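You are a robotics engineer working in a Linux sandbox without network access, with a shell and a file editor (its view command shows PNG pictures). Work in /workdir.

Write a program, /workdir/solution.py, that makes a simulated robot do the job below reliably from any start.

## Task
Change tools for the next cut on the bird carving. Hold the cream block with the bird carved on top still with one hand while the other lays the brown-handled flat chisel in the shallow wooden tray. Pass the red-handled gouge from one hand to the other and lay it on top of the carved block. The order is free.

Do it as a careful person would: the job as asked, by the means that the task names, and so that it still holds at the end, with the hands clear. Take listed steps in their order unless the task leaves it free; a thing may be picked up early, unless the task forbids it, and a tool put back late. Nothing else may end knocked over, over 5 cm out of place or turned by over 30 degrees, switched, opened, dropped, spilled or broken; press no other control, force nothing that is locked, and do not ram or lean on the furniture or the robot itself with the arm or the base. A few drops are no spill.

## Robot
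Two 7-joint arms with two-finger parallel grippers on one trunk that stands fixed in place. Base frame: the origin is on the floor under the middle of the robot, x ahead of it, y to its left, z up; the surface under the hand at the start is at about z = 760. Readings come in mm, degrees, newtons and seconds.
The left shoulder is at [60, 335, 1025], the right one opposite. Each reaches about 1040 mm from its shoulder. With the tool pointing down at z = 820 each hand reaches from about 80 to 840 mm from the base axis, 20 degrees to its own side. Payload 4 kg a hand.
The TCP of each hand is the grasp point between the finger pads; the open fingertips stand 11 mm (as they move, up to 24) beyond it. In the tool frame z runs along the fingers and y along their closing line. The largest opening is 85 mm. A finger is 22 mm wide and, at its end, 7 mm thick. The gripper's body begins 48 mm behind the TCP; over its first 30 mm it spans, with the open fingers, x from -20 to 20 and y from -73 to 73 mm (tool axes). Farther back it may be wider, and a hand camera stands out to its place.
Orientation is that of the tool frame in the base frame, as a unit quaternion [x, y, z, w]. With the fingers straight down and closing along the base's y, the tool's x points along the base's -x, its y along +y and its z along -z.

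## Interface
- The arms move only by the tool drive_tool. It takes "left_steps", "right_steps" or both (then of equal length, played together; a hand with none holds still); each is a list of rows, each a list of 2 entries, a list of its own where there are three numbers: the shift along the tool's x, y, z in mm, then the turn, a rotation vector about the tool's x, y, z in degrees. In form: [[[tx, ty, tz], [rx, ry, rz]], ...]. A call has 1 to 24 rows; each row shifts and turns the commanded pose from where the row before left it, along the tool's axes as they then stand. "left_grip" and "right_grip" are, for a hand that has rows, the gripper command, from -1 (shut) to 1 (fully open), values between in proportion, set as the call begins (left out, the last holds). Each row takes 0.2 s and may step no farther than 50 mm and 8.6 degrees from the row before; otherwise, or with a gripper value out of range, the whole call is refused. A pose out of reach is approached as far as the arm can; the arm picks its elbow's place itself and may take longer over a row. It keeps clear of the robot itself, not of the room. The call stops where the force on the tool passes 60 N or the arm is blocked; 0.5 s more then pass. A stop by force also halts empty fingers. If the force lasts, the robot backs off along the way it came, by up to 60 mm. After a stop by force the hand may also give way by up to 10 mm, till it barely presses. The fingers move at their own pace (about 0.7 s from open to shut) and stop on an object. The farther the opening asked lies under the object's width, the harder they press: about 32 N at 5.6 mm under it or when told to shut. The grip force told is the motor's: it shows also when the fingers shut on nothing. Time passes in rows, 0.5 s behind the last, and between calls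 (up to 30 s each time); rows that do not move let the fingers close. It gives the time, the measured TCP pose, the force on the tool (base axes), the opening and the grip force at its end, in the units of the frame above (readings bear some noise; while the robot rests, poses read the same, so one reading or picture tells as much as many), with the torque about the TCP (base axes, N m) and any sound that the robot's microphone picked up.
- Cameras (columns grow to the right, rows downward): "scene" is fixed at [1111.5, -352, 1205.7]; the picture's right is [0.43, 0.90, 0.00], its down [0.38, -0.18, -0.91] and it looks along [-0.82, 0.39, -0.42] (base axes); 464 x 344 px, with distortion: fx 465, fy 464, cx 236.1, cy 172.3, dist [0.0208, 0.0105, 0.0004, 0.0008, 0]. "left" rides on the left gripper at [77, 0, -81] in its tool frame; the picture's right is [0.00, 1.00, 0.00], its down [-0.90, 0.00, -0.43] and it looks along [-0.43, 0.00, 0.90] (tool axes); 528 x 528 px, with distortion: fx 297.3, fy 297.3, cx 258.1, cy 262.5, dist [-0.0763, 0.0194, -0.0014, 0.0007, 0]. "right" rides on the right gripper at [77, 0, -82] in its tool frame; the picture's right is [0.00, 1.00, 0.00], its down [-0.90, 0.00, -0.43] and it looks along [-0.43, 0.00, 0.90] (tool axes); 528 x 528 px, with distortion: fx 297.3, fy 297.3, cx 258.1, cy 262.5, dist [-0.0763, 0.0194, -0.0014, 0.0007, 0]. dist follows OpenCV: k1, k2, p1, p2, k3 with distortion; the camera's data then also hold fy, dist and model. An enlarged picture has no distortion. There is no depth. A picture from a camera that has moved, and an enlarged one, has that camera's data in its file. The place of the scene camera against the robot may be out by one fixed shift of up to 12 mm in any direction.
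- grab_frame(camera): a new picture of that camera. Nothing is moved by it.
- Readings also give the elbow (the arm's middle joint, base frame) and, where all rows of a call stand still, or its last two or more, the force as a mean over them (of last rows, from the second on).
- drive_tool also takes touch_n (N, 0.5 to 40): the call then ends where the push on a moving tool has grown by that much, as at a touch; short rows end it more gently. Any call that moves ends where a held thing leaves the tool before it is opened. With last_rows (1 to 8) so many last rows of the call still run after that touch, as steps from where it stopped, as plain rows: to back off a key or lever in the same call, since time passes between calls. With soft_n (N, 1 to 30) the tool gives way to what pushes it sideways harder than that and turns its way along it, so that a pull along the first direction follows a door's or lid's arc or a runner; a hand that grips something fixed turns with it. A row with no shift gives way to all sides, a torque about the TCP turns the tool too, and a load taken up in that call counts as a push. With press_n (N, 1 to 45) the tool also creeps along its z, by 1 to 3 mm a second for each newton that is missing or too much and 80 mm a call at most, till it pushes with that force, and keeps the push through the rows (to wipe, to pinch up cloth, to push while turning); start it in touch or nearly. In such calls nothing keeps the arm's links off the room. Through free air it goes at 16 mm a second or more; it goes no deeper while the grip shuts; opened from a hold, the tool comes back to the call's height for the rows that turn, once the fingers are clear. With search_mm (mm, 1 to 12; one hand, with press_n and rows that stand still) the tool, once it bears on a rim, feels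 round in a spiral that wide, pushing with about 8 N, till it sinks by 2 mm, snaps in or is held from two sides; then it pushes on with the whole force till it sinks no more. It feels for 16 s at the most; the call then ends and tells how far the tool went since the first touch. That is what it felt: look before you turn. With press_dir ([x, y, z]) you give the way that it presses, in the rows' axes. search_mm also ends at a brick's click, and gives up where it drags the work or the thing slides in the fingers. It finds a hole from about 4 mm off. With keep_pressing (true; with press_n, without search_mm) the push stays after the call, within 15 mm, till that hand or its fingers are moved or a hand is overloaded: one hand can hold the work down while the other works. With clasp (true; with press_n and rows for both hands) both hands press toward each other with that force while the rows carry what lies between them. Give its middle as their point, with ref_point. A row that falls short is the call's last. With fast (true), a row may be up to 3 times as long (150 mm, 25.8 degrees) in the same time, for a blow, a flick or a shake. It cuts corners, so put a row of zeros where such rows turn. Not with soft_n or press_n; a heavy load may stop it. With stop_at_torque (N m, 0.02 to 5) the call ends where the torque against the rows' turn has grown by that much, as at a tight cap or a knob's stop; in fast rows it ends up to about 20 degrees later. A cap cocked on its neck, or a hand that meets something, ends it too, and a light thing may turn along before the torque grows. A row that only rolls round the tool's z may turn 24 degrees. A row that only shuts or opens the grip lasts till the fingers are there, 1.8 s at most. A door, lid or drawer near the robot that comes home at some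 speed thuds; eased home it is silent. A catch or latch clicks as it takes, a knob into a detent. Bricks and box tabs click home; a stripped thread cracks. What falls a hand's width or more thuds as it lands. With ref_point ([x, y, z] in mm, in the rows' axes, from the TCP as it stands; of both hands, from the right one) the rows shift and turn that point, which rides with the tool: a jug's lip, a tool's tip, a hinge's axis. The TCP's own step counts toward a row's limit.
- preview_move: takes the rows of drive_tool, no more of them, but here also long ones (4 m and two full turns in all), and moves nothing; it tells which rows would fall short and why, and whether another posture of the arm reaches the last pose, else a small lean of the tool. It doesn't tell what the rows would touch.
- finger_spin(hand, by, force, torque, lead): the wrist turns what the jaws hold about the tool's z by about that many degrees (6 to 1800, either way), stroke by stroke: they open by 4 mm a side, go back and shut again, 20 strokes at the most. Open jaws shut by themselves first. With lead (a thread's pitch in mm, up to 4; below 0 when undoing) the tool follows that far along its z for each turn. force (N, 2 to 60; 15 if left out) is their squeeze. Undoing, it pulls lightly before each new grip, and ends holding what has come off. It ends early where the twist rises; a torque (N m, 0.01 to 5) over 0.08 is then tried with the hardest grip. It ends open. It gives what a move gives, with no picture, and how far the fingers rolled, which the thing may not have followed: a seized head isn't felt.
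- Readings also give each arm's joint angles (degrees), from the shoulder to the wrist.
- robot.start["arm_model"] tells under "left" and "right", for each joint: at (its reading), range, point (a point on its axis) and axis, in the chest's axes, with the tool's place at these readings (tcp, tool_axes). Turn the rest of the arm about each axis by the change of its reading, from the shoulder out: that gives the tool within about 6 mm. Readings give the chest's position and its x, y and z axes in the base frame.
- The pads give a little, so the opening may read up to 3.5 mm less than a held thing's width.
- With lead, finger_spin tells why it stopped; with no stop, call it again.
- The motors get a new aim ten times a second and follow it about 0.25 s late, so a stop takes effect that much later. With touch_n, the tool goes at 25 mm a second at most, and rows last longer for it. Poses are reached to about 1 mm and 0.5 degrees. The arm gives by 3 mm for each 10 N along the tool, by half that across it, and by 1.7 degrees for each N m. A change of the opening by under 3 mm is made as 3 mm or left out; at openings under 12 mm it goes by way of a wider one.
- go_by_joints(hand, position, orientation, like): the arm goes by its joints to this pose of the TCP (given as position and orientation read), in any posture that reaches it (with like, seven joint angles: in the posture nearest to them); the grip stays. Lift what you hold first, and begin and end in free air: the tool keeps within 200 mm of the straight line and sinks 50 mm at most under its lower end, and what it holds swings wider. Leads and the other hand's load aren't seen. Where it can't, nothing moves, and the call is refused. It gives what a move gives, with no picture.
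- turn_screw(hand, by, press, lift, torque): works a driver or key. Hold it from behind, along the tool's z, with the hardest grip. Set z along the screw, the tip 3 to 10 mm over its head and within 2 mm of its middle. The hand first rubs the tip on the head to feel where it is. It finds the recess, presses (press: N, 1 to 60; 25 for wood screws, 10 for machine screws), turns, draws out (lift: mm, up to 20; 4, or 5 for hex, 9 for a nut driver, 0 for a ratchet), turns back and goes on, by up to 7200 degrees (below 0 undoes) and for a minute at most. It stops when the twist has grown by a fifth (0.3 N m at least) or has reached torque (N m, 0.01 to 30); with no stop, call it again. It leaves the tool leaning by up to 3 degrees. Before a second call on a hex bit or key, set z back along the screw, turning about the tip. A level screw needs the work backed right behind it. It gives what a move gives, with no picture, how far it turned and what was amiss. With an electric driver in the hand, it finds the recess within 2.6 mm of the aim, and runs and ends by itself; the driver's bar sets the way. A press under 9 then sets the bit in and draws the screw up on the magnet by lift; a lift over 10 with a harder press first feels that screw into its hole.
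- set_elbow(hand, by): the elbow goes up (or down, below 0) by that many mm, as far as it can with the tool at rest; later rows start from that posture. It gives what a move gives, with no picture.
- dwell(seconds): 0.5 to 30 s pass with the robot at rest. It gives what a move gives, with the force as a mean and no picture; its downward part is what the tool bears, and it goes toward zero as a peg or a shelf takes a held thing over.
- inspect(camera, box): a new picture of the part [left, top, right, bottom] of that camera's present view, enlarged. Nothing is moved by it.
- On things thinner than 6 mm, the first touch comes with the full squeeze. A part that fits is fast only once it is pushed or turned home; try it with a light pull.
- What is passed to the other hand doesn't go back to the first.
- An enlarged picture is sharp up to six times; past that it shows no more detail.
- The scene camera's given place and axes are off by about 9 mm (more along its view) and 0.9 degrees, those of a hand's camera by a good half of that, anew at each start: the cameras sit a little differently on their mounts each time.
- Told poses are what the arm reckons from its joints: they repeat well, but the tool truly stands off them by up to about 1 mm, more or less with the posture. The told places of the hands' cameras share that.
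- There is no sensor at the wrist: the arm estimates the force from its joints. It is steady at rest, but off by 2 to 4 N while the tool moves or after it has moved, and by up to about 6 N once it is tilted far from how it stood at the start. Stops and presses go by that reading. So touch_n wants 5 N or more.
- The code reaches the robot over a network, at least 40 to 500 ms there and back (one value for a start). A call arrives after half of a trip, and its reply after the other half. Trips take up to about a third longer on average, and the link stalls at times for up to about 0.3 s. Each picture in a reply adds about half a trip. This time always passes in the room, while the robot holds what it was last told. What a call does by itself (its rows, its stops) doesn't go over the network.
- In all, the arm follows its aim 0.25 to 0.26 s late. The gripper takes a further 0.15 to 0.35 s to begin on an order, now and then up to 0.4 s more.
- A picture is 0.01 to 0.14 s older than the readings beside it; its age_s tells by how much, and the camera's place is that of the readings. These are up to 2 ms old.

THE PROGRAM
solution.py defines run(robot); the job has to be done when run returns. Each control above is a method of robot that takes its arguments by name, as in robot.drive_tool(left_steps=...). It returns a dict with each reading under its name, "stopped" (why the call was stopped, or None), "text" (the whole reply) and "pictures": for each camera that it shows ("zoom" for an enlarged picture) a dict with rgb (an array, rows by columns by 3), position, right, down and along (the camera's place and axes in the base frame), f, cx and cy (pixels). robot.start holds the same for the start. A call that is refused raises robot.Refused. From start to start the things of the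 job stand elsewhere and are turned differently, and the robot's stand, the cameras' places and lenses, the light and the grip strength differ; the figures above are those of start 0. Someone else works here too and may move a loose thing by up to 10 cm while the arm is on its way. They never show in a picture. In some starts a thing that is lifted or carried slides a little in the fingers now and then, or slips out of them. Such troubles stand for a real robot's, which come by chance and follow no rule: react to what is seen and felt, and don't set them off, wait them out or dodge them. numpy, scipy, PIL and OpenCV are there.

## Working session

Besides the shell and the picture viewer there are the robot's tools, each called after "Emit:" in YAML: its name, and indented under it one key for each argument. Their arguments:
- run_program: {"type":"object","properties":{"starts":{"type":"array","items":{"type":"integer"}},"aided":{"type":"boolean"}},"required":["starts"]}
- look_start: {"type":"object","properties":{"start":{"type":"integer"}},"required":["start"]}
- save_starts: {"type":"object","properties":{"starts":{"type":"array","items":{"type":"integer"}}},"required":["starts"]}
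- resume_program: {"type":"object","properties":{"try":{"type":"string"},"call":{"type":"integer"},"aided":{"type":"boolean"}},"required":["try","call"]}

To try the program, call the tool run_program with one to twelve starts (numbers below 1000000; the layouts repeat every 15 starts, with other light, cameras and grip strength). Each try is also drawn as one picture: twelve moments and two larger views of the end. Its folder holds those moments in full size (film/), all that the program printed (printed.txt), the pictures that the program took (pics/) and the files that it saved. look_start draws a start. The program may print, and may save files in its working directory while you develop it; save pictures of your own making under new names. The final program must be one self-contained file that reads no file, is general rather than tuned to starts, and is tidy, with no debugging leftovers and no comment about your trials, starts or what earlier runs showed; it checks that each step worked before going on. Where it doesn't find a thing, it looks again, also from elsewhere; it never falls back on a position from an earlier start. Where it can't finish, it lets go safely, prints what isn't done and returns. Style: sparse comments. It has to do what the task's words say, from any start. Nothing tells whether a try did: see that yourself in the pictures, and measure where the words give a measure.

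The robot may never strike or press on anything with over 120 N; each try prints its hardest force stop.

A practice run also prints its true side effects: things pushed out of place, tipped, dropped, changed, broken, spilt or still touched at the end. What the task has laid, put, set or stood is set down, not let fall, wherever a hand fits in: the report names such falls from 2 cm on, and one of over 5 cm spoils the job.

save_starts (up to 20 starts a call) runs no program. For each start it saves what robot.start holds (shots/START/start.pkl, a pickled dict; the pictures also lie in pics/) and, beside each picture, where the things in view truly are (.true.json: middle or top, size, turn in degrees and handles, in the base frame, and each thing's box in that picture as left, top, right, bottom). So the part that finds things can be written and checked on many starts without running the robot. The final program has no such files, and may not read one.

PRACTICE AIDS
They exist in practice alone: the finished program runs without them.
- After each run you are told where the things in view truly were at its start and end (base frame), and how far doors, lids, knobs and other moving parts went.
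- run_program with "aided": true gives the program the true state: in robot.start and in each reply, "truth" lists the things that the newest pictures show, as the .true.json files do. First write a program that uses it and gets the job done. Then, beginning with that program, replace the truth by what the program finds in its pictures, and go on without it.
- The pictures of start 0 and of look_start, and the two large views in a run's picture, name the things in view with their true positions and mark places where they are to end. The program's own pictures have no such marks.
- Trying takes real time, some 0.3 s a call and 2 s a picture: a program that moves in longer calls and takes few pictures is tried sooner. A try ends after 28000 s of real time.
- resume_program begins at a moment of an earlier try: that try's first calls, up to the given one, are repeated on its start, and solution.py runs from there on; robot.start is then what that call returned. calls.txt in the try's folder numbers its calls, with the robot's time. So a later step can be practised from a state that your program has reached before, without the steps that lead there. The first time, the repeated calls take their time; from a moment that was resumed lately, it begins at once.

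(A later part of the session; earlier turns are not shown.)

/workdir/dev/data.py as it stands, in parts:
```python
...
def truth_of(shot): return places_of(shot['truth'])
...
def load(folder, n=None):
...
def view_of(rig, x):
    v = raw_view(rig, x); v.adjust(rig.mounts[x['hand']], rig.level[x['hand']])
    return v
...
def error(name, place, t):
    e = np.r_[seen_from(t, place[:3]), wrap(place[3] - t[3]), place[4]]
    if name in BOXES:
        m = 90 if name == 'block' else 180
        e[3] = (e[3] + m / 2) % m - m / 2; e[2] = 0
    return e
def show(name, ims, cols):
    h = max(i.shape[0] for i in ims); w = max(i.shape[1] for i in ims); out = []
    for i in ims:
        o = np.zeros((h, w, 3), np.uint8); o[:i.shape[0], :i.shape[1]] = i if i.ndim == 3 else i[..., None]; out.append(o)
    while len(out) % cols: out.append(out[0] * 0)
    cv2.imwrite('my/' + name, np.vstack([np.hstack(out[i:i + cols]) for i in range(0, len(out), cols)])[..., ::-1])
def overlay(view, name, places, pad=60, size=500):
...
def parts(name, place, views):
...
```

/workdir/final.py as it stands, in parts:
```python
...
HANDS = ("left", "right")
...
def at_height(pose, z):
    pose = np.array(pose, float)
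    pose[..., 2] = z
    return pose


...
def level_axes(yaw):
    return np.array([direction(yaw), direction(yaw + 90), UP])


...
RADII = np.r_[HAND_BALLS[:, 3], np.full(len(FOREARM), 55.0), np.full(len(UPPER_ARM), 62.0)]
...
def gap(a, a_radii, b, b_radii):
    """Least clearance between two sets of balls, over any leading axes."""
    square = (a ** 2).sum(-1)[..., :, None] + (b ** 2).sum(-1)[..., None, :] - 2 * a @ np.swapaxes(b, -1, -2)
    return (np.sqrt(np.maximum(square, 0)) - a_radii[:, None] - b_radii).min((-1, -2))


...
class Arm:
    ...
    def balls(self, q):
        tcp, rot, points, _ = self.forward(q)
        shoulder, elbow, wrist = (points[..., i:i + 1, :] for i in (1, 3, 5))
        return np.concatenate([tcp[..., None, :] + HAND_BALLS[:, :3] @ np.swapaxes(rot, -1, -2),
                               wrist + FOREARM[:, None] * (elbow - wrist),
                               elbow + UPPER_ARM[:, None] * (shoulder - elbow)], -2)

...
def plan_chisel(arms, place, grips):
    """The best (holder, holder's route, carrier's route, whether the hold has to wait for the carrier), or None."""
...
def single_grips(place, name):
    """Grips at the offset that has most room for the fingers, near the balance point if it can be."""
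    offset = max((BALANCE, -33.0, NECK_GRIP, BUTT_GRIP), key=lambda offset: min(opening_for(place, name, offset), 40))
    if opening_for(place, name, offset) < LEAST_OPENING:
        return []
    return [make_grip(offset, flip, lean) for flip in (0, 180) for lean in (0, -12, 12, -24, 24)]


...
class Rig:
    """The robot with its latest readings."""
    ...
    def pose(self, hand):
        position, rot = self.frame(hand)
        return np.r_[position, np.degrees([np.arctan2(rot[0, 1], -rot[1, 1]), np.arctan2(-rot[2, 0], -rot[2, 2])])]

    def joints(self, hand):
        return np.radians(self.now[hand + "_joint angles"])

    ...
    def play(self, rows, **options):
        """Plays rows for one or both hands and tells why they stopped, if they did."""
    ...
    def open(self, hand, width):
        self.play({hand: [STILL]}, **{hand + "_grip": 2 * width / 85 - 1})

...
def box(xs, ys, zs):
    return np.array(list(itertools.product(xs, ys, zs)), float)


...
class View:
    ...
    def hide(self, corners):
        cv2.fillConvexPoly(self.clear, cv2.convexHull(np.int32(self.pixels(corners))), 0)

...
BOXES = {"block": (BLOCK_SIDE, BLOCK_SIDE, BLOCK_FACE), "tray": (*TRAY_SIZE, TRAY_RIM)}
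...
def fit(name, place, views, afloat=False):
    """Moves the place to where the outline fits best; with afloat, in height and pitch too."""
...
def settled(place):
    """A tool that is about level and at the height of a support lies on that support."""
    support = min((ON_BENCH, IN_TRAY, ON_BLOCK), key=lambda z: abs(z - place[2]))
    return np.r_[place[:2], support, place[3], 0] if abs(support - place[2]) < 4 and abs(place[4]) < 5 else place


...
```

Emit:
run_program:
  starts: [16,17,19,20,22,24,28,29]
  aided: true

```text
start 16: the program ran to its end; ended at 302 s after 146 calls; force stops 0; side effects: none; picture: runs/007_start16/film.png
truly, at the start (base frame, mm): carved bird block middle [659.0, -128.0, 791.0], turned -124.0 degrees; flat chisel middle [559.0, 71.0, 771.0], turned -25.0 degrees; tool tray top [327.0, -93.0, 765.0], turned 74.0 degrees; narrow gouge middle [349.0, 336.0, 771.0], turned 43.0 degrees; rubber carving mat middle [580.0, -285.0, 761.0], turned -87.0 degrees; wide gouge middle [370.0, -105.0, 776.0], turned 76.0 degrees; wood chip middle [640.0, 70.0, 761.0], turned -90.0 degrees; sanding block middle [565.0, 385.0, 775.0], turned -10.0 degrees; tool tray middle [327.0, -93.0, 771.0], turned 74.0 degrees; wood chip middle [647.0, 43.0, 761.0], turned -90.0 degrees; wood chip middle [630.0, 26.0, 761.0], turned -91.0 degrees; amplifier power switch middle [679.0, -439.0, 823.0], turned to -22.0 degrees (shut -22.0, open 22.0); eraser middle [730.0, -330.0, 766.0], turned -70.0 degrees; pencil middle [786.0, -221.0, 764.0], turned -87.0 degrees; function key middle [777.0, 342.0, 776.0], slid to -0.0 (shut 0.0, open 3.0); alt key middle [790.0, 322.0, 776.0], slid to -0.0 (shut 0.0, open 3.0)
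truly, at the end (base frame, mm): carved bird block middle [659.0, -128.0, 791.0], turned -124.0 degrees; flat chisel middle [310.0, -89.0, 776.0], turned 74.0 degrees; tool tray top [327.0, -93.0, 765.0], turned 74.0 degrees; narrow gouge middle [660.0, -128.0, 832.0], turned 11.0 degrees; sanding block middle [565.0, 385.0, 775.0], turned -10.0 degrees; art brush middle [525.0, -500.0, 765.0], turned -87.0 degrees; rubber carving mat middle [580.0, -285.0, 761.0], turned -87.0 degrees; amplifier power switch middle [679.0, -439.0, 823.0], turned to -22.0 degrees (shut -22.0, open 22.0); source knob middle [682.0, -489.0, 822.0], turned to 0.0 degrees (shut 0.0, open 70.0); volume knob middle [685.0, -545.0, 822.0], turned to 0.0 degrees (shut 0.0, open 270.0); wide gouge middle [370.0, -105.0, 776.0], turned 76.0 degrees; amplifier middle [700.0, -500.0, 787.0], turned -90.0 degrees; tool tray middle [327.0, -93.0, 771.0], turned 74.0 degrees; speaker plug middle [727.0, -553.0, 826.0], turned -90.0 degrees; eraser middle [730.0, -330.0, 766.0], turned -70.0 degrees; shift key middle [786.0, 364.0, 778.0], slid to -0.0 (shut 0.0, open 3.0)
truly, parts that move: amplifier power switch turns from -22 (shut) to 22 (open) degrees: -22 at the start, -22 to -22 on the way, -22 at the end; function key slides from 0 (shut) to 3 (open) mm: -0 at the start, -0 to -0 on the way, -0 at the end; alt key slides from 0 (shut) to 3 (open) mm: -0 at the start, -0 to -0 on the way, -0 at the end; source knob turns from 0 (shut) to 70 (open) degrees: 0 at the start, 0 to 0 on the way, 0 at the end; volume knob turns from 0 (shut) to 270 (open) degrees: 0 at the start, 0 to 0 on the way, 0 at the end; control key slides from 0 (shut) to 3 (open) mm: -0 at the start, -0 to -0 on the way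, -0 at the end; space bar slides from 0 (shut) to 3 (open) mm: -0 at the start, -0 to -0 on the way, -0 at the end; letter z key slides from 0 (shut) to 3 (open) mm: -0 at the start, -0 to -0 on the way, -0 at the end
With the gouge: the block is not seen where it was.

start 17: the program ran to its end; ended at 253 s after 111 calls; force stops 0; side effects: none; picture: runs/007_start17/film.png
truly, at the start (base frame, mm): carved bird block middle [816.0, -87.0, 791.0], turned 152.0 degrees; flat chisel middle [659.0, 21.0, 771.0], turned -25.0 degrees; tool tray top [486.0, -200.0, 765.0], turned -104.0 degrees; narrow gouge middle [458.0, 124.0, 771.0], turned 134.0 degrees; wide gouge middle [442.0, -189.0, 776.0], turned -102.0 degrees; tool tray middle [486.0, -200.0, 771.0], turned -104.0 degrees; rubber carving mat middle [680.0, -335.0, 761.0], turned -87.0 degrees; sanding block middle [665.0, 335.0, 775.0], turned -10.0 degrees; art brush middle [625.0, -550.0, 765.0], turned -87.0 degrees; eraser middle [830.0, -380.0, 766.0], turned -70.0 degrees
truly, at the end (base frame, mm): carved bird block middle [816.0, -87.0, 791.0], turned 152.0 degrees; flat chisel middle [501.0, -205.0, 776.0], turned -104.0 degrees; tool tray top [486.0, -200.0, 765.0], turned -104.0 degrees; narrow gouge middle [814.0, -87.0, 832.0], turned 63.0 degrees; wide gouge middle [442.0, -189.0, 776.0], turned -102.0 degrees; tool tray middle [486.0, -200.0, 771.0], turned -104.0 degrees; sanding block middle [665.0, 335.0, 775.0], turned -10.0 degrees; rubber carving mat middle [680.0, -335.0, 761.0], turned -87.0 degrees; art brush middle [625.0, -550.0, 765.0], turned -87.0 degrees; amplifier power switch middle [779.0, -489.0, 823.0], turned to -22.0 degrees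 (shut -22.0, open 22.0)
truly, parts that move: control key slides from 0 (shut) to 3 (open) mm: -0 at the start, -0 to -0 on the way, -0 at the end; function key slides from 0 (shut) to 3 (open) mm: -0 at the start, -0 to -0 on the way, -0 at the end; alt key slides from 0 (shut) to 3 (open) mm: -0 at the start, -0 to -0 on the way, -0 at the end; shift key slides from 0 (shut) to 3 (open) mm: -0 at the start, -0 to -0 on the way, -0 at the end; letter z key slides from 0 (shut) to 3 (open) mm: -0 at the start, -0 to -0 on the way, -0 at the end; letter x key slides from 0 (shut) to 3 (open) mm: -0 at the start, -0 to -0 on the way, -0 at the end; amplifier power switch turns from -22 (shut) to 22 (open) degrees: -22 at the start, -22 to -22 on the way, -22 at the end; space bar slides from 0 (shut) to 3 (open) mm: -0 at the start, -0 to -0 on the way, -0 at the end

start 19: the program ran to its end; ended at 276 s after 143 calls; force stops 0; side effects: none; picture: runs/007_start19/film.png
truly, at the start (base frame, mm): carved bird block middle [713.0, -145.0, 791.0], turned -176.0 degrees; flat chisel middle [559.0, 21.0, 771.0], turned -25.0 degrees; tool tray top [479.0, -136.0, 765.0], turned -88.0 degrees; narrow gouge middle [309.0, 269.0, 771.0], turned -126.0 degrees; wide gouge middle [434.0, -138.0, 776.0], turned -86.0 degrees; tool tray middle [479.0, -136.0, 771.0], turned -88.0 degrees; rubber carving mat middle [580.0, -335.0, 761.0], turned -87.0 degrees; wood chip middle [630.0, -24.0, 761.0], turned -91.0 degrees; eraser middle [730.0, -380.0, 766.0], turned -70.0 degrees; amplifier power switch middle [679.0, -489.0, 823.0], turned to -22.0 degrees (shut -22.0, open 22.0); wood chip middle [640.0, 20.0, 761.0], turned -90.0 degrees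; pencil middle [786.0, -271.0, 764.0], turned -87.0 degrees; sanding block middle [565.0, 335.0, 775.0], turned -10.0 degrees; pencil middle [815.0, -270.0, 764.0], turned -92.0 degrees; source knob middle [682.0, -539.0, 822.0], turned to 0.0 degrees (shut 0.0, open 70.0); art brush middle [525.0, -550.0, 765.0], turned -87.0 degrees
truly, at the end (base frame, mm): carved bird block middle [711.0, -145.0, 791.0], turned -176.0 degrees; flat chisel middle [496.0, -135.0, 776.0], turned -88.0 degrees; tool tray top [479.0, -136.0, 765.0], turned -88.0 degrees; narrow gouge middle [711.0, -147.0, 832.0], turned 3.0 degrees; sanding block middle [565.0, 335.0, 775.0], turned -10.0 degrees; rubber carving mat middle [580.0, -335.0, 761.0], turned -87.0 degrees; wide gouge middle [434.0, -138.0, 776.0], turned -86.0 degrees; amplifier power switch middle [679.0, -489.0, 823.0], turned to -22.0 degrees (shut -22.0, open 22.0); art brush middle [525.0, -550.0, 765.0], turned -87.0 degrees; tool tray middle [479.0, -136.0, 771.0], turned -88.0 degrees; source knob middle [682.0, -539.0, 822.0], turned to 0.0 degrees (shut 0.0, open 70.0); volume knob middle [685.0, -595.0, 822.0], turned to 0.0 degrees (shut 0.0, open 270.0); eraser middle [730.0, -380.0, 766.0], turned -70.0 degrees; amplifier middle [700.0, -550.0, 787.0], turned -90.0 degrees; control key middle [765.0, 312.0, 776.0], slid to -0.0 (shut 0.0, open 3.0); speaker plug middle [727.0, -603.0, 826.0], turned -90.0 degrees
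truly, parts that move: amplifier power switch turns from -22 (shut) to 22 (open) degrees: -22 at the start, -22 to -22 on the way, -22 at the end; source knob turns from 0 (shut) to 70 (open) degrees: 0 at the start, 0 to 0 on the way, 0 at the end; volume knob turns from 0 (shut) to 270 (open) degrees: 0 at the start, 0 to 0 on the way, 0 at the end; control key slides from 0 (shut) to 3 (open) mm: -0 at the start, -0 to -0 on the way, -0 at the end; function key slides from 0 (shut) to 3 (open) mm: -0 at the start, -0 to -0 on the way, -0 at the end; alt key slides from 0 (shut) to 3 (open) mm: -0 at the start, -0 to -0 on the way, -0 at the end; shift key slides from 0 (shut) to 3 (open) mm: -0 at the start, -0 to -0 on the way, -0 at the end; letter z key slides from 0 (shut) to 3 (open) mm: -0 at the start, -0 to -0 on the way, -0 at the end
With the gouge: the left hand did not get there: stopped in row 7 (left hand): the held thing left the tool; the commanded pose is now the measured one.

start 20: the program ran to its end; ended at 319 s after 174 calls; force stops 0; side effects: none; picture: runs/007_start20/film.png
truly, at the start (base frame, mm): carved bird block middle [620.0, 154.0, 791.0], turned 86.0 degrees; flat chisel middle [559.0, 21.0, 771.0], turned -25.0 degrees; tool tray top [331.0, -309.0, 765.0], turned 12.0 degrees; narrow gouge middle [445.0, 192.0, 771.0], turned 148.0 degrees; rubber carving mat middle [580.0, -335.0, 761.0], turned -87.0 degrees; sanding block middle [565.0, 335.0, 775.0], turned -10.0 degrees; wood chip middle [630.0, -24.0, 761.0], turned -91.0 degrees; tool tray middle [331.0, -309.0, 771.0], turned 12.0 degrees; wide gouge middle [341.0, -353.0, 776.0], turned 14.0 degrees; wood chip middle [647.0, -7.0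, 761.0], turned -90.0 degrees; wood chip middle [640.0, 20.0, 761.0], turned -90.0 degrees; pencil middle [786.0, -270.0, 764.0], turned -87.0 degrees; amplifier power switch middle [679.0, -489.0, 823.0], turned to -22.0 degrees (shut -22.0, open 22.0); pencil middle [815.0, -270.0, 764.0], turned -92.0 degrees; control key middle [765.0, 312.0, 776.0], slid to -0.0 (shut 0.0, open 3.0); function key middle [777.0, 292.0, 776.0], slid to -0.0 (shut 0.0, open 3.0)
truly, at the end (base frame, mm): carved bird block middle [620.0, 155.0, 791.0], turned 87.0 degrees; flat chisel middle [329.0, -291.0, 776.0], turned -169.0 degrees; tool tray top [331.0, -309.0, 765.0], turned 12.0 degrees; narrow gouge middle [620.0, 153.0, 832.0], turned -138.0 degrees; wide gouge middle [341.0, -353.0, 776.0], turned 14.0 degrees; tool tray middle [331.0, -309.0, 771.0], turned 12.0 degrees; sanding block middle [565.0, 335.0, 775.0], turned -10.0 degrees; rubber carving mat middle [580.0, -335.0, 761.0], turned -87.0 degrees; amplifier power switch middle [679.0, -489.0, 823.0], turned to -22.0 degrees (shut -22.0, open 22.0); art brush middle [525.0, -550.0, 765.0], turned -87.0 degrees; source knob middle [682.0, -539.0, 822.0], turned to 0.0 degrees (shut 0.0, open 70.0); volume knob middle [685.0, -595.0, 822.0], turned to 0.0 degrees (shut 0.0, open 270.0); eraser middle [730.0, -380.0, 766.0], turned -70.0 degrees; amplifier middle [700.0, -550.0, 787.0], turned -90.0 degrees; control key middle [765.0, 312.0, 776.0], slid to -0.0 (shut 0.0, open 3.0); speaker plug middle [727.0, -602.0, 826.0], turned -90.0 degrees
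truly, parts that move: amplifier power switch turns from -22 (shut) to 22 (open) degrees: -22 at the start, -22 to -22 on the way, -22 at the end; control key slides from 0 (shut) to 3 (open) mm: -0 at the start, -0 to -0 on the way, -0 at the end; function key slides from 0 (shut) to 3 (open) mm: -0 at the start, -0 to -0 on the way, -0 at the end; alt key slides from 0 (shut) to 3 (open) mm: -0 at the start, -0 to -0 on the way, -0 at the end; shift key slides from 0 (shut) to 3 (open) mm: -0 at the start, -0 to -0 on the way, -0 at the end; letter z key slides from 0 (shut) to 3 (open) mm: -0 at the start, -0 to -0 on the way, -0 at the end; letter x key slides from 0 (shut) to 3 (open) mm: -0 at the start, -0 to -0 on the way, -0 at the end; letter c key slides from 0 (shut) to 3 (open) mm: -0 at the start, -0 to -0 on the way, -0 at the end
With the gouge: the left hand did not get there: stopped in row 6 (left hand): the held thing left the tool; the commanded pose is now the measured one.
With the gouge: the left hand did not get there: stopped in row 6 (left hand): the held thing left the tool; the commanded pose is now the measured one.

start 22: the program ran to its end; ended at 223 s after 110 calls; force stops 0; side effects: none; picture: runs/007_start22/film.png
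truly, at the start (base frame, mm): carved bird block middle [740.0, -157.0, 791.0], turned -129.0 degrees; flat chisel middle [609.0, 21.0, 771.0], turned -25.0 degrees; tool tray top [424.0, -311.0, 765.0], turned 158.0 degrees; narrow gouge middle [333.0, 117.0, 771.0], turned 113.0 degrees; tool tray middle [424.0, -311.0, 771.0], turned 158.0 degrees; rubber carving mat middle [630.0, -335.0, 761.0], turned -87.0 degrees; wide gouge middle [441.0, -269.0, 776.0], turned 160.0 degrees; amplifier power switch middle [729.0, -489.0, 823.0], turned to -22.0 degrees (shut -22.0, open 22.0); wood chip middle [690.0, 20.0, 761.0], turned -90.0 degrees; art brush middle [575.0, -550.0, 765.0], turned -87.0 degrees; source knob middle [732.0, -539.0, 822.0], turned to 0.0 degrees (shut 0.0, open 70.0); volume knob middle [735.0, -595.0, 822.0], turned to 0.0 degrees (shut 0.0, open 270.0); amplifier middle [750.0, -550.0, 787.0], turned -90.0 degrees; sanding block middle [615.0, 335.0, 775.0], turned -10.0 degrees; eraser middle [780.0, -380.0, 766.0], turned -70.0 degrees
truly, at the end (base frame, mm): carved bird block middle [740.0, -157.0, 791.0], turned -129.0 degrees; flat chisel middle [418.0, -328.0, 776.0], turned -22.0 degrees; tool tray top [424.0, -311.0, 765.0], turned 158.0 degrees; narrow gouge middle [740.0, -157.0, 832.0], turned 51.0 degrees; tool tray middle [424.0, -311.0, 771.0], turned 158.0 degrees; wide gouge middle [441.0, -269.0, 776.0], turned 160.0 degrees; sanding block middle [615.0, 335.0, 775.0], turned -10.0 degrees; rubber carving mat middle [630.0, -335.0, 761.0], turned -87.0 degrees; art brush middle [575.0, -550.0, 765.0], turned -87.0 degrees; amplifier power switch middle [729.0, -489.0, 823.0], turned to -22.0 degrees (shut -22.0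, open 22.0); source knob middle [732.0, -539.0, 822.0], turned to 0.0 degrees (shut 0.0, open 70.0); volume knob middle [735.0, -595.0, 822.0], turned to 0.0 degrees (shut 0.0, open 270.0)
truly, parts that move: amplifier power switch turns from -22 (shut) to 22 (open) degrees: -22 at the start, -22 to -22 on the way, -22 at the end; source knob turns from 0 (shut) to 70 (open) degrees: 0 at the start, 0 to 0 on the way, 0 at the end; volume knob turns from 0 (shut) to 270 (open) degrees: 0 at the start, 0 to 0 on the way, 0 at the end; control key slides from 0 (shut) to 3 (open) mm: -0 at the start, -0 to -0 on the way, -0 at the end; function key slides from 0 (shut) to 3 (open) mm: -0 at the start, -0 to -0 on the way, -0 at the end; alt key slides from 0 (shut) to 3 (open) mm: -0 at the start, -0 to -0 on the way, -0 at the end; shift key slides from 0 (shut) to 3 (open) mm: -0 at the start, -0 to -0 on the way, -0 at the end; letter z key slides from 0 (shut) to 3 (open) mm: -0 at the start, -0 to -0 on the way, -0 at the end

start 24: the program ran to its end; ended at 481 s after 193 calls; force stops 0; side effects: none; picture: runs/007_start24/film.png
truly, at the start (base frame, mm): carved bird block middle [768.0, -53.0, 791.0], turned -121.0 degrees; flat chisel middle [609.0, 71.0, 771.0], turned -25.0 degrees; tool tray top [407.0, -305.0, 765.0], turned 103.0 degrees; narrow gouge middle [360.0, 236.0, 771.0], turned 52.0 degrees; wide gouge middle [451.0, -295.0, 776.0], turned 105.0 degrees; tool tray middle [407.0, -305.0, 771.0], turned 103.0 degrees; sanding block middle [615.0, 385.0, 775.0], turned -10.0 degrees; wood chip middle [680.0, 26.0, 761.0], turned -91.0 degrees; rubber carving mat middle [630.0, -285.0, 761.0], turned -87.0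 degrees; control key middle [815.0, 362.0, 776.0], slid to -0.0 (shut 0.0, open 3.0); function key middle [827.0, 342.0, 776.0], slid to -0.0 (shut 0.0, open 3.0); alt key middle [840.0, 322.0, 776.0], slid to -0.0 (shut 0.0, open 3.0); shift key middle [836.0, 364.0, 778.0], slid to -0.0 (shut 0.0, open 3.0)
truly, at the end (base frame, mm): carved bird block middle [768.0, -55.0, 791.0], turned -121.0 degrees; flat chisel middle [390.0, -310.0, 776.0], turned 104.0 degrees; tool tray top [407.0, -305.0, 765.0], turned 103.0 degrees; narrow gouge middle [770.0, -55.0, 832.0], turned 14.0 degrees; wide gouge middle [451.0, -295.0, 776.0], turned 105.0 degrees; tool tray middle [407.0, -305.0, 771.0], turned 103.0 degrees; sanding block middle [615.0, 385.0, 775.0], turned -10.0 degrees; art brush middle [575.0, -500.0, 765.0], turned -87.0 degrees; rubber carving mat middle [630.0, -285.0, 761.0], turned -87.0 degrees; amplifier power switch middle [729.0, -439.0, 823.0], turned to -22.0 degrees (shut -22.0, open 22.0); source knob middle [732.0, -489.0, 822.0], turned to 0.0 degrees (shut 0.0, open 70.0); volume knob middle [735.0, -545.0, 822.0], turned to 0.0 degrees (shut 0.0, open 270.0); amplifier middle [750.0, -500.0, 787.0], turned -90.0 degrees; speaker plug middle [777.0, -553.0, 826.0], turned -90.0 degrees
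truly, parts that move: control key slides from 0 (shut) to 3 (open) mm: -0 at the start, -0 to -0 on the way, -0 at the end; function key slides from 0 (shut) to 3 (open) mm: -0 at the start, -0 to -0 on the way, -0 at the end; alt key slides from 0 (shut) to 3 (open) mm: -0 at the start, -0 to -0 on the way, -0 at the end; shift key slides from 0 (shut) to 3 (open) mm: -0 at the start, -0 to -0 on the way, -0 at the end; amplifier power switch turns from -22 (shut) to 22 (open) degrees: -22 at the start, -22 to -22 on the way, -22 at the end; volume knob turns from 0 (shut) to 270 (open) degrees: 0 at the start, 0 to 0 on the way, 0 at the end; source knob turns from 0 (shut) to 70 (open) degrees: 0 at the start, 0 to 0 on the way, 0 at the end; space bar slides from 0 (shut) to 3 (open) mm: -0 at the start, -0 to -0 on the way, -0 at the end
With the chisel: the left hand did not get there: stopped in row 9 (right hand): the held thing left the tool; the commanded pose is now the measured one.
With the chisel: the chisel has been moved.

start 28: the program ran to its end; ended at 291 s after 148 calls; force stops 0; side effects: none; picture: runs/007_start28/film.png
truly, at the start (base frame, mm): carved bird block middle [743.0, -242.0, 791.0], turned 174.0 degrees; flat chisel middle [609.0, -29.0, 771.0], turned -25.0 degrees; tool tray top [357.0, -374.0, 765.0], turned 111.0 degrees; narrow gouge middle [375.0, 44.0, 771.0], turned -118.0 degrees; wide gouge middle [399.0, -358.0, 776.0], turned 113.0 degrees; tool tray middle [357.0, -374.0, 771.0], turned 111.0 degrees; rubber carving mat middle [630.0, -385.0, 761.0], turned -87.0 degrees; sanding block middle [615.0, 285.0, 775.0], turned -10.0 degrees; art brush middle [575.0, -600.0, 765.0],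 turned -87.0 degrees
truly, at the end (base frame, mm): carved bird block middle [743.0, -242.0, 791.0], turned 174.0 degrees; flat chisel middle [338.0, -376.0, 776.0], turned -70.0 degrees; tool tray top [357.0, -374.0, 765.0], turned 111.0 degrees; narrow gouge middle [744.0, -242.0, 832.0], turned -7.0 degrees; wide gouge middle [399.0, -358.0, 776.0], turned 113.0 degrees; tool tray middle [357.0, -374.0, 771.0], turned 111.0 degrees; sanding block middle [615.0, 285.0, 775.0], turned -10.0 degrees; rubber carving mat middle [630.0, -385.0, 761.0], turned -87.0 degrees; art brush middle [575.0, -600.0, 765.0], turned -87.0 degrees; amplifier power switch middle [729.0, -539.0, 823.0], turned to -22.0 degrees (shut -22.0, open 22.0); source knob middle [732.0, -589.0, 822.0], turned to 0.0 degrees (shut 0.0, open 70.0)
truly, parts that move: source knob turns from 0 (shut) to 70 (open) degrees: 0 at the start, 0 to 0 on the way, 0 at the end; control key slides from 0 (shut) to 3 (open) mm: -0 at the start, -0 to -0 on the way, -0 at the end; function key slides from 0 (shut) to 3 (open) mm: -0 at the start, -0 to -0 on the way, -0 at the end; alt key slides from 0 (shut) to 3 (open) mm: -0 at the start, -0 to -0 on the way, -0 at the end; shift key slides from 0 (shut) to 3 (open) mm: -0 at the start, -0 to -0 on the way, -0 at the end; letter z key slides from 0 (shut) to 3 (open) mm: -0 at the start, -0 to -0 on the way, -0 at the end; caps lock key slides from 0 (shut) to 3 (open) mm: -0 at the start, -0 to -0 on the way, -0 at the end; letter x key slides from 0 (shut) to 3 (open) mm: -0 at the start, -0 to -0 on the way, -0 at the end
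With the chisel: the chisel has been moved.

start 29: the program ran to its end; ended at 296 s after 110 calls; force stops 0; side effects: none; picture: runs/007_start29/film.png
truly, at the start (base frame, mm): carved bird block middle [592.0, -193.0, 791.0], turned 175.0 degrees; flat chisel middle [609.0, 21.0, 771.0], turned -25.0 degrees; tool tray top [354.0, -140.0, 765.0], turned 74.0 degrees; narrow gouge middle [329.0, 242.0, 771.0], turned 52.0 degrees; sanding block middle [615.0, 335.0, 775.0], turned -10.0 degrees; wide gouge middle [397.0, -153.0, 776.0], turned 76.0 degrees; tool tray middle [354.0, -140.0, 771.0], turned 74.0 degrees; rubber carving mat middle [630.0, -335.0, 761.0], turned -87.0 degrees; wood chip middle [680.0, -24.0, 761.0], turned -91.0 degrees; control key middle [815.0, 312.0, 776.0], slid to -0.0 (shut 0.0, open 3.0); function key middle [827.0, 292.0, 776.0], slid to -0.0 (shut 0.0, open 3.0); alt key middle [840.0, 272.0, 776.0], slid to -0.0 (shut 0.0, open 3.0); shift key middle [836.0, 314.0, 778.0], slid to -0.0 (shut 0.0, open 3.0); letter z key middle [852.0, 288.0, 778.0], slid to -0.0 (shut 0.0, open 3.0); letter x key middle [863.0, 272.0, 778.0], slid to -0.0 (shut 0.0, open 3.0); caps lock key middle [849.0, 328.0, 779.0], slid to -0.0 (shut 0.0, open 3.0)
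truly, at the end (base frame, mm): carved bird block middle [592.0, -193.0, 791.0], turned 175.0 degrees; flat chisel middle [337.0, -135.0, 776.0], turned 74.0 degrees; tool tray top [354.0, -140.0, 765.0], turned 74.0 degrees; narrow gouge middle [591.0, -194.0, 832.0], turned 85.0 degrees; sanding block middle [615.0, 335.0, 775.0], turned -10.0 degrees; rubber carving mat middle [630.0, -335.0, 761.0], turned -87.0 degrees; wide gouge middle [397.0, -153.0, 776.0], turned 76.0 degrees; tool tray middle [354.0, -140.0, 771.0], turned 74.0 degrees; art brush middle [575.0, -550.0, 765.0], turned -87.0 degrees; amplifier power switch middle [729.0, -489.0, 823.0], turned to -22.0 degrees (shut -22.0, open 22.0); source knob middle [732.0, -539.0, 822.0], turned to 0.0 degrees (shut 0.0, open 70.0); volume knob middle [735.0, -595.0, 822.0], turned to 0.0 degrees (shut 0.0, open 270.0)
truly, parts that move: control key slides from 0 (shut) to 3 (open) mm: -0 at the start, -0 to -0 on the way, -0 at the end; function key slides from 0 (shut) to 3 (open) mm: -0 at the start, -0 to -0 on the way, -0 at the end; alt key slides from 0 (shut) to 3 (open) mm: -0 at the start, -0 to -0 on the way, -0 at the end; shift key slides from 0 (shut) to 3 (open) mm: -0 at the start, -0 to -0 on the way, -0 at the end; letter z key slides from 0 (shut) to 3 (open) mm: -0 at the start, -0 to -0 on the way, -0 at the end; letter x key slides from 0 (shut) to 3 (open) mm: -0 at the start, -0 to -0 on the way, -0 at the end; caps lock key slides from 0 (shut) to 3 (open) mm: -0 at the start, -0 to -0 on the way, -0 at the end; volume knob turns from 0 (shut) to 270 (open) degrees: 0 at the start, 0 to 0 on the way, 0 at the end
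```

```bash
cd /workdir; sed -i 's/stopped drive_tool stopped in row/stop row/; s/: the force on the tool changed by as much as was asked; the commanded pose now lies on the row.s line, as far along as the tool got/ touch/; s/; the commanded pose is now the measured one//' runs/007_*/log.txt; echo 16; grep -v '^search\|^tour' runs/007_start16/log.txt | tail -22; echo 24; grep -v '^search \(block\|tray\|wide\|gouge\)' runs/007_start24/log.txt | head -36; echo; grep -h '^search\|^check' runs/007_*/log.txt | awk '{n=$2; q=$4; if ($2=="wide") {q=$5}; k=$1" "n; if (!(k in m) || q<m[k]) m[k]=q; a[k]=a[k]" "q} END {for (k in m) print k, m[k], ":", a[k]}' | sort
```

```text
16
feel left touched True at [ 306.1 -101.1  791.7 -106.2    0.1] aim [ 305.8 -100.6  780.5  253.8    0. ] width 21.1 (0.0s)
   stop row 3 (right hand): the held thing left the tool t 94.5
plan_pass giver left grip [ 9.   0.  18.  17.8] 0.87 at [492.6 207.2 831.9  30.   18. ] take [-55.  180.   24.   15.6] 0.83 (1.9s)
check gouge q 0.69 [349.6 334.3 770.5  43.4   0. ] err [-0.7 -1.6 -0.5  0.4  0. ] shot 29 (0.0s)
check gouge q 0.61 [349.6 334.3 770.5  43.    0. ] err [-0.7 -1.6 -0.5  0.   0. ] shot 30 (1.3s)
feel left touched False at [360.5 344.6 787.2  43.1  17.8] aim [360.2 344.2 787.4  43.   18. ] width 48.0 (0.0s)
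in_hand gouge [ 9.   0.  18.  17.8] -> [ 9.   0.  18.  17.8] [479.8 200.1 814.7  29.7  -0.4] err [-0.1  0.2 -0.3 -0.3 -0.4] shot 32 (0.0s)
feel right touched False at [ 426.4  169.3  829.2 -150.4   23.6] aim [426.6 169.8 829.4 209.7  23.6] width 48.0 (0.0s)
in_hand gouge [-55.  180.   24.   15.6] -> [-53.5 180.   24.   15.6] [ 656.1 -128.7  867.3 -349.1   -0.1] err [-2.  -0.3 -0.7 -0.1 -0.1] shot 33 (0.0s)
check TROUBLE the block is not seen where it was
   stop row 13 (right hand) touch t 197.3
feel right touched True at [ 427.4  170.2  786.4 -150.2   23.7] aim [ 426.7  169.9  770.  -150.2   23.7] width 21.1 (0.0s)
put_back right (0.0s)
recover t 208.9 (0.0s)
check gouge q 0.83 [479.7 201.5 770.5  30.    0. ] err [ 0.   0.6 -0.5  0.   0. ] shot 46 (0.0s)
check gouge q 0.73 [480.2 200.7 770.5  29.6   0. ] err [ 0.  -0.4 -0.5 -0.4  0. ] shot 47 (0.0s)
feel right touched False at [466.1 191.7 787.3  29.3 -11.7] aim [466.7 193.  787.1  29.6 -12. ] width 48.4 (0.0s)
in_hand gouge [-12.    0.  -12.   16.9] -> [-12.    0.  -12.   16.9] [ 657.8 -127.6  867.6   11.     0. ] err [-0.1  0.4  0.6 -0.   0. ] shot 48 (0.0s)
check block q 0.77 [ 659.5 -128.4  818.    55.8    0. ] err [ 0.1  0.7  0.  -0.2  0. ] shot 48 (0.0s)
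   stop row 12 (right hand) touch t 268.5
feel right touched True at [ 643.7 -131.6  849.2   11.   -12. ] aim [ 644.3 -131.4  839.1   11.   -12. ] width 21.1 (0.0s)
end t 301.9 cpu 61
24
calibrate {'left': array([ 3.3, -2.4,  7.1, -5.2,  3.3,  2.8]), 'right': array([ 8.6, -1.6, -2.8, -2.2, -3.9,  2.5])} (1.2s)
tour t 33.2 shots 12 (1.5s)
search chisel q 0.79 [609.1  70.  770.5 335.    0. ] err [ 0.5 -0.8 -0.5  0.   0. ] (14.8s)
plan_chisel holder right hold [757.3 -63.3 846.1  40.  -38. ] 0.88 grip [-12.  180.   24.   18.6] 0.34 late False lift 832 (0.6s)
check block q 0.80 [767.6 -54.6 818.   59.6   0. ] err [1.6 0.5 0.  0.6 0. ] shot 12 (0.0s)
check block q 0.76 [767.  -54.8 818.   60.    0. ] err [2.1 0.  0.  1.  0. ] shot 13 (0.0s)
   stop row 9 (right hand) touch t 82.1
feel right touched True at [757.3 -63.3 845.1  40.  -37.9] aim [757.3 -63.3 832.1  40.  -38. ] width 40.5 (0.0s)
keep_holding 11.9 N (0.0s)
check chisel q 0.73 [609.8  70.3 770.5 335.    0. ] err [ 1.  -0.3 -0.5  0.   0. ] shot 14 (0.0s)
check chisel q 0.39 [608.4  70.9 770.5 335.    0. ] err [-0.5 -0.3 -0.5  0.   0. ] shot 15 (1.3s)
feel left touched False at [589.9  79.2 787.5 154.8  24.1] aim [590.7  79.2 787.5 515.   24. ] width 48.4 (0.0s)
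   stop row 9 (right hand): the held thing left the tool t 104.5
   stop row 14 (left hand) touch t 108.2
feel left touched True at [521.2 -44.5 787.3 137.3  24.1] aim [521.7 -44.5 770.  137.3  24.1] width 21.1 (0.0s)
put_back left (0.0s)
recover t 135.8 (0.0s)
tour t 163.3 shots 28 (0.3s)
search chisel q 0.75 [537.4 -58.7 770.5 316.6   0. ] err [ 0.8 -0.3 -0.5 -0.4  0. ] (13.6s)
plan_chisel holder left hold [761.4 -45.  846.1 300.  -38. ] 0.88 grip [-12.  180.   24.   18.6] 0.63 late False lift 832 (0.8s)
check block q 0.78 [768.2 -55.6 818.   58.8   0. ] err [ 0.4  0.5  0.  -0.2  0. ] shot 28 (0.0s)
check block q 0.72 [769.1 -56.  818.   61.2   0. ] err [0.3 1.4 0.  2.2 0. ] shot 29 (0.0s)
   stop row 9 (left hand) touch t 195.3
feel left touched True at [761.9 -44.3 844.5 -60.  -38.3] aim [761.5 -43.9 832.1 300.  -38. ] width 40.5 (0.0s)
keep_holding 11.1 N (0.0s)
check chisel q 0.77 [537.4 -59.4 770.5 317.4   0. ] err [ 1.3 -0.8 -0.5  0.4  0. ] shot 30 (0.0s)
check TROUBLE the chisel has been moved
recover t 233.5 (0.0s)
tour t 260.1 shots 44 (0.3s)
search chisel q 0.73 [ 591.9 -129.9  771.5  315.     0. ] err [ 0.5 -0.7  0.5 -1.   0. ] (0.3s)
plan_chisel holder left hold [761.4 -44.9 846.1 300.  -38. ] 0.88 grip [-12.  180.   24.   18.6] 0.65 late False lift 832 (0.8s)
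check block q 0.78 [768.  -55.9 818.   59.2   0. ] err [0.8 0.4 0.  0.2 0. ] shot 44 (0.0s)
check block q 0.81 [767.9 -55.9 818.   60.    0. ] err [0.8 0.4 0.  1.  0. ] shot 45 (0.0s)
   stop row 10 (left hand) touch t 279.5
feel left touched True at [762.1 -44.1 844.5 -60.  -37.9] aim [761.2 -44.2 832.1 300.  -38. ] width 40.5 (0.0s)
keep_holding 10.8 N (0.0s)

check TROUBLE block :  block chisel chisel
check block 0.39 :  0.91 0.79 0.77 0.80 0.79 0.57 0.86 0.81 0.70 0.81 0.83 0.72 0.84 0.77 0.39 0.80 0.76 0.78 0.72 0.78 0.81 0.79 0.80 0.81 0.81 0.81 0.73 0.96 0.82 0.68
check chisel 0.39 :  0.83 0.65 0.68 0.61 0.65 0.59 0.76 0.43 0.77 0.43 0.73 0.39 0.77 0.72 0.54 0.78 0.79 0.46 0.67 0.58
check gouge 0.51 :  0.69 0.61 0.83 0.73 0.81 0.68 0.80 0.62 0.87 0.77 0.82 0.59 0.83 0.76 0.82 0.82 0.83 0.51 0.78 0.62 0.88 0.73 0.77 0.62
check tray 0.49 :  0.78 0.76 0.82 0.49 0.80 0.76 0.53 0.76
search block 0.78 :  0.94 0.94 0.94 0.78 0.95 0.96 0.92 0.95 0.95 0.95 0.91 0.95 0.95 0.95 0.94 0.86 0.96 0.96 0.87 0.92 0.92 0.93 0.92 0.84 0.96 0.96 0.96 0.82 0.96 0.96 0.84
search chisel 0.67 :  0.81 0.82 0.82 0.82 0.72 0.76 0.76 0.76 0.74 0.75 0.73 0.78 0.79 0.77 0.78 0.78 0.75 0.78 0.79 0.79 0.75 0.73 0.73 0.74 0.67 0.70 0.70 0.69 0.79 0.83 0.83
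search gouge 0.67 :  0.90 0.90 0.90 0.91 0.90 0.89 0.87 0.91 0.92 0.88 0.83 0.86 0.87 0.84 0.85 0.67 0.91 0.91 0.93 0.88 0.88 0.88 0.88 0.87 0.88 0.88 0.88 0.89 0.86 0.87 0.94
search tray 0.93 :  0.96 0.96 0.96 0.96 0.96 0.96 0.97 0.95 0.95 0.95 0.95 0.96 0.96 0.96 0.96 0.96 0.95 0.95 0.95 0.96 0.95 0.95 0.95 0.96 0.93 0.93 0.93 0.93 0.97 0.97 0.97
search wide 0.71 :  0.78 0.77 0.77 0.79 0.72 0.73 0.73 0.71 0.72 0.73 0.71 0.86 0.86 0.86 0.86 0.86 0.82 0.82 0.82 0.79 0.79 0.78 0.79 0.79 0.81 0.80 0.80 0.82 0.81 0.80 0.80
```

```bash
cd /workdir && cat > dev/t23.py <<'EOF'
exec(open('/workdir/dev/data.py').read())
ims = []
for r, i, name, held in (('runs/007_start16', 33, 'block', 'gouge'), ('runs/007_start24', 15, 'chisel', None), ('runs/007_start22', 15, 'chisel', None), ('runs/007_start22', 33, 'block', 'gouge'), ('runs/007_start20', 16, 'tray', 'chisel'), ('runs/007_start28', 31, 'tray', 'chisel')):
    rig, shots = load(r); v = view_of(rig, shots[i]); T = truth_of(shots[i])
    if name not in T: continue
    if held and held in T: v.hide(T[held][:3] + box((-82, 82), (-14, 14), (-16, 16)) @ level_axes(T[held][3]))
    t = at_height(T[name], BOXES[name][2]) if name in BOXES else settled(T[name])
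    p = fit(name, t, [v]); print(r, i, shots[i]['tag'], error(name, p, t), parts(name, p, [v]))
    ims.append(overlay(v, name, [t, p], 60, 440))
show('a.png', ims, 3)
EOF
python dev/t23.py; sed -n 28,48p runs/007_start24/calls.txt | cut -c1-260; ls runs/007_start24/film
```

```text
runs/007_start16 33 hand gouge [ 1.  -1.5  0.  -0.4  0. ] edges [0.94, 0.0, 0.0, 0.9] sight [1.0, 0.0, 0.0, 1.0] clearness 0.79 looks 1.00
runs/007_start24 15 check chisel [ 1.  -0.5  0.   0.   0. ] edges [0.74, 0.82, 0.64, 0.58, 0.66, 0.61, 0.09] sight [1.0, 1.0, 1.0, 1.0, 1.0, 1.0, 1.0] clearness 0.54 looks 0.69 like 1.00 handle [0.09, 0.05, -0.0] sd [0.04, 0.05, 0.05] steel [0.24, -0.18, -0.13]
runs/007_start22 15 check chisel [ 2.5 -0.5  0.   0.   0. ] edges [0.78, 0.77, 0.59, 0.6, 0.75, 0.67, 0.29] sight [1.0, 1.0, 1.0, 1.0, 1.0, 1.0, 1.0] clearness 0.61 looks 0.69 like 1.00 handle [0.04, 0.04, -0.01] sd [0.04, 0.05, 0.05] steel [0.17, -0.22, -0.16]
runs/007_start22 33 hand gouge [ 1.5 -0.5  0.  -0.8  0. ] edges [0.96, 0.73, 0.0, 0.12] sight [1.0, 0.5, 0.0, 0.5] clearness 0.40 looks 1.00
runs/007_start20 16 check chisel [-1.  -0.5  0.  -0.8  0. ] edges [0.92, 0.8, 0.0, 0.74] sight [1.0, 0.5, 0.0, 0.5] clearness 0.69 looks 0.74
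28 86.5 s drive_tool
29 91.8 s go_by_joints
30 92.3 s grab_frame
31 94.2 s drive_tool
32 94.8 s grab_frame
33 97.5 s drive_tool
34 99.7 s drive_tool
35 101.7 s drive_tool
36 104.5 s drive_tool
37 108.2 s drive_tool
38 109.9 s drive_tool
39 111.5 s drive_tool
40 114.0 s drive_tool
41 115.5 s drive_tool
42 117.2 s drive_tool
43 118.7 s drive_tool
44 120.1 s drive_tool
45 129.6 s go_by_joints
46 135.8 s go_by_joints
47 137.8 s drive_tool
48 138.3 s grab_frame
00_0s.png
01_18s.png
02_67s.png
03_92s.png
04_112s.png
05_138s.png
06_192s.png
07_234s.png
08_274s.png
09_330s.png
10_415s.png
11_481s.png
```

View /workdir/my/a.png

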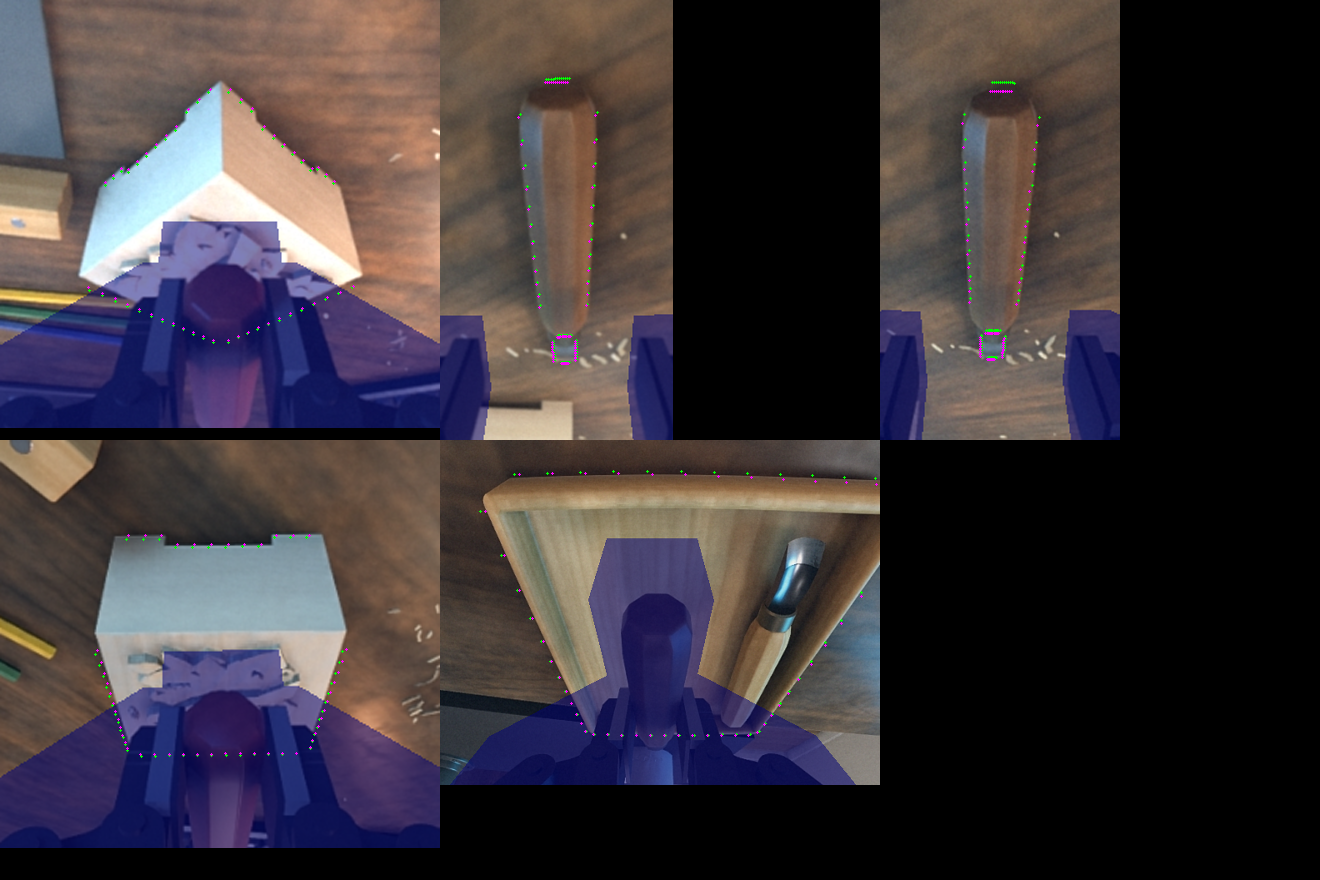

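View /workdir/runs/007_start24/film.png

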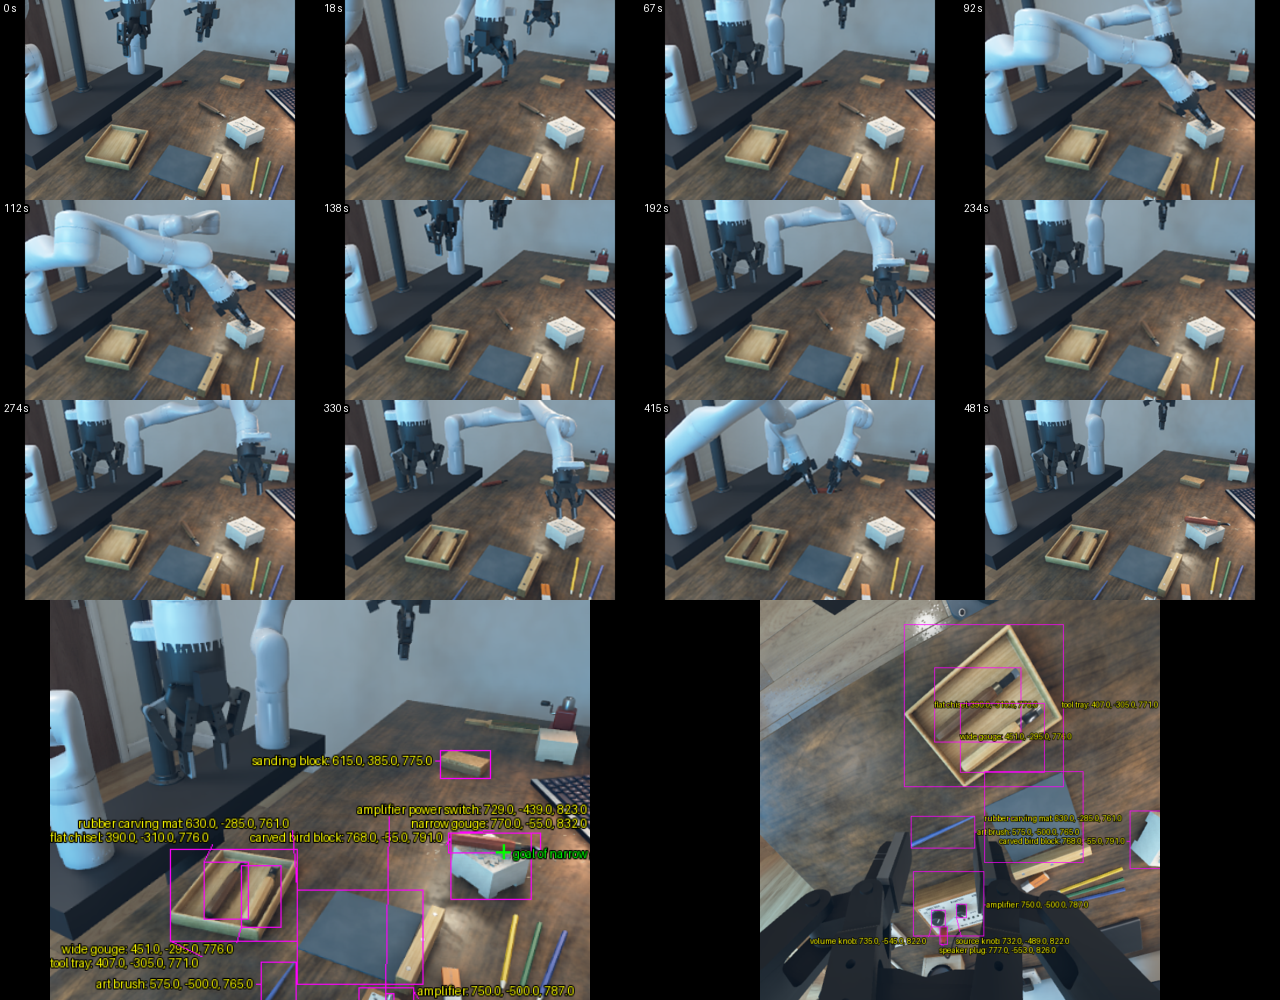

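```bash
cd /workdir && grep '^search' runs/007_start24/log.txt | head -5 && cat final.py > solution.py && cat >> solution.py <<'EOF'


def run(robot):
    np.set_printoptions(precision=1, suppress=True, linewidth=200)
    rig = Rig(robot)
    P = dict(block=np.array([768, -54, 818, 59.4, 0.]), tray=np.array([407, -305, 782, 103, 0.]), chisel=np.array([609.1, 70, 770.5, 335, 0]))
    P['wide gouge'] = np.array([451, -295, 775.5, 105, 0.]); P['gouge'] = np.array([360, 236, 770.5, 52, 0.])
    holder, hold, route, late = plan_chisel(rig.arms, P, single_grips(P, 'chisel'))
    print(holder, hold.poses[-1], np.degrees(hold.joints[-1]), route.poses, route.score, gap(route.balls, RADII, hold.balls[-1], RADII))
    rows = rig.rows('left', route.poses[2:5], 25)
    def tell(k):
        B = [rig.arms[h].balls(rig.joints(h)) for h in HANDS]
        print(k, rig.pose('left'), 'gap %.0f' % gap(B[0], RADII, B[1], RADII), 'R', rig.pose('right'), rig.now['right_wrist_force'], np.degrees(rig.joints('right')), 'L', rig.now['left_wrist_force'], rig.now['right_width'], (rig.now['stopped'] or '')[:70])
    tell(-1)
    for k in range(0, len(rows), 2):
        rig.play({'left': rows[k:k + 2]}); tell(k)
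EOF
```

```text
search block q 0.92 [767.6 -54.6 818.   59.2   0. ] err [1.6 0.5 0.  0.2 0. ] (1.7s)
search tray q 0.96 [ 406.6 -306.4  782.   102.6    0. ] err [-1.3  0.7  0.  -0.4  0. ] (3.1s)
search wide gouge q 0.79 [ 450.9 -295.8  777.5  104.6   -1. ] err [-0.8  0.3  1.5 -0.4 -1. ] (4.6s)
search chisel q 0.79 [609.1  70.  770.5 335.    0. ] err [ 0.5 -0.8 -0.5  0.   0. ] (14.8s)
search gouge q 0.88 [360.6 235.5 772.5  52.4   0. ] err [ 0.  -0.8  1.5  0.4  0. ] (12.5s)
```

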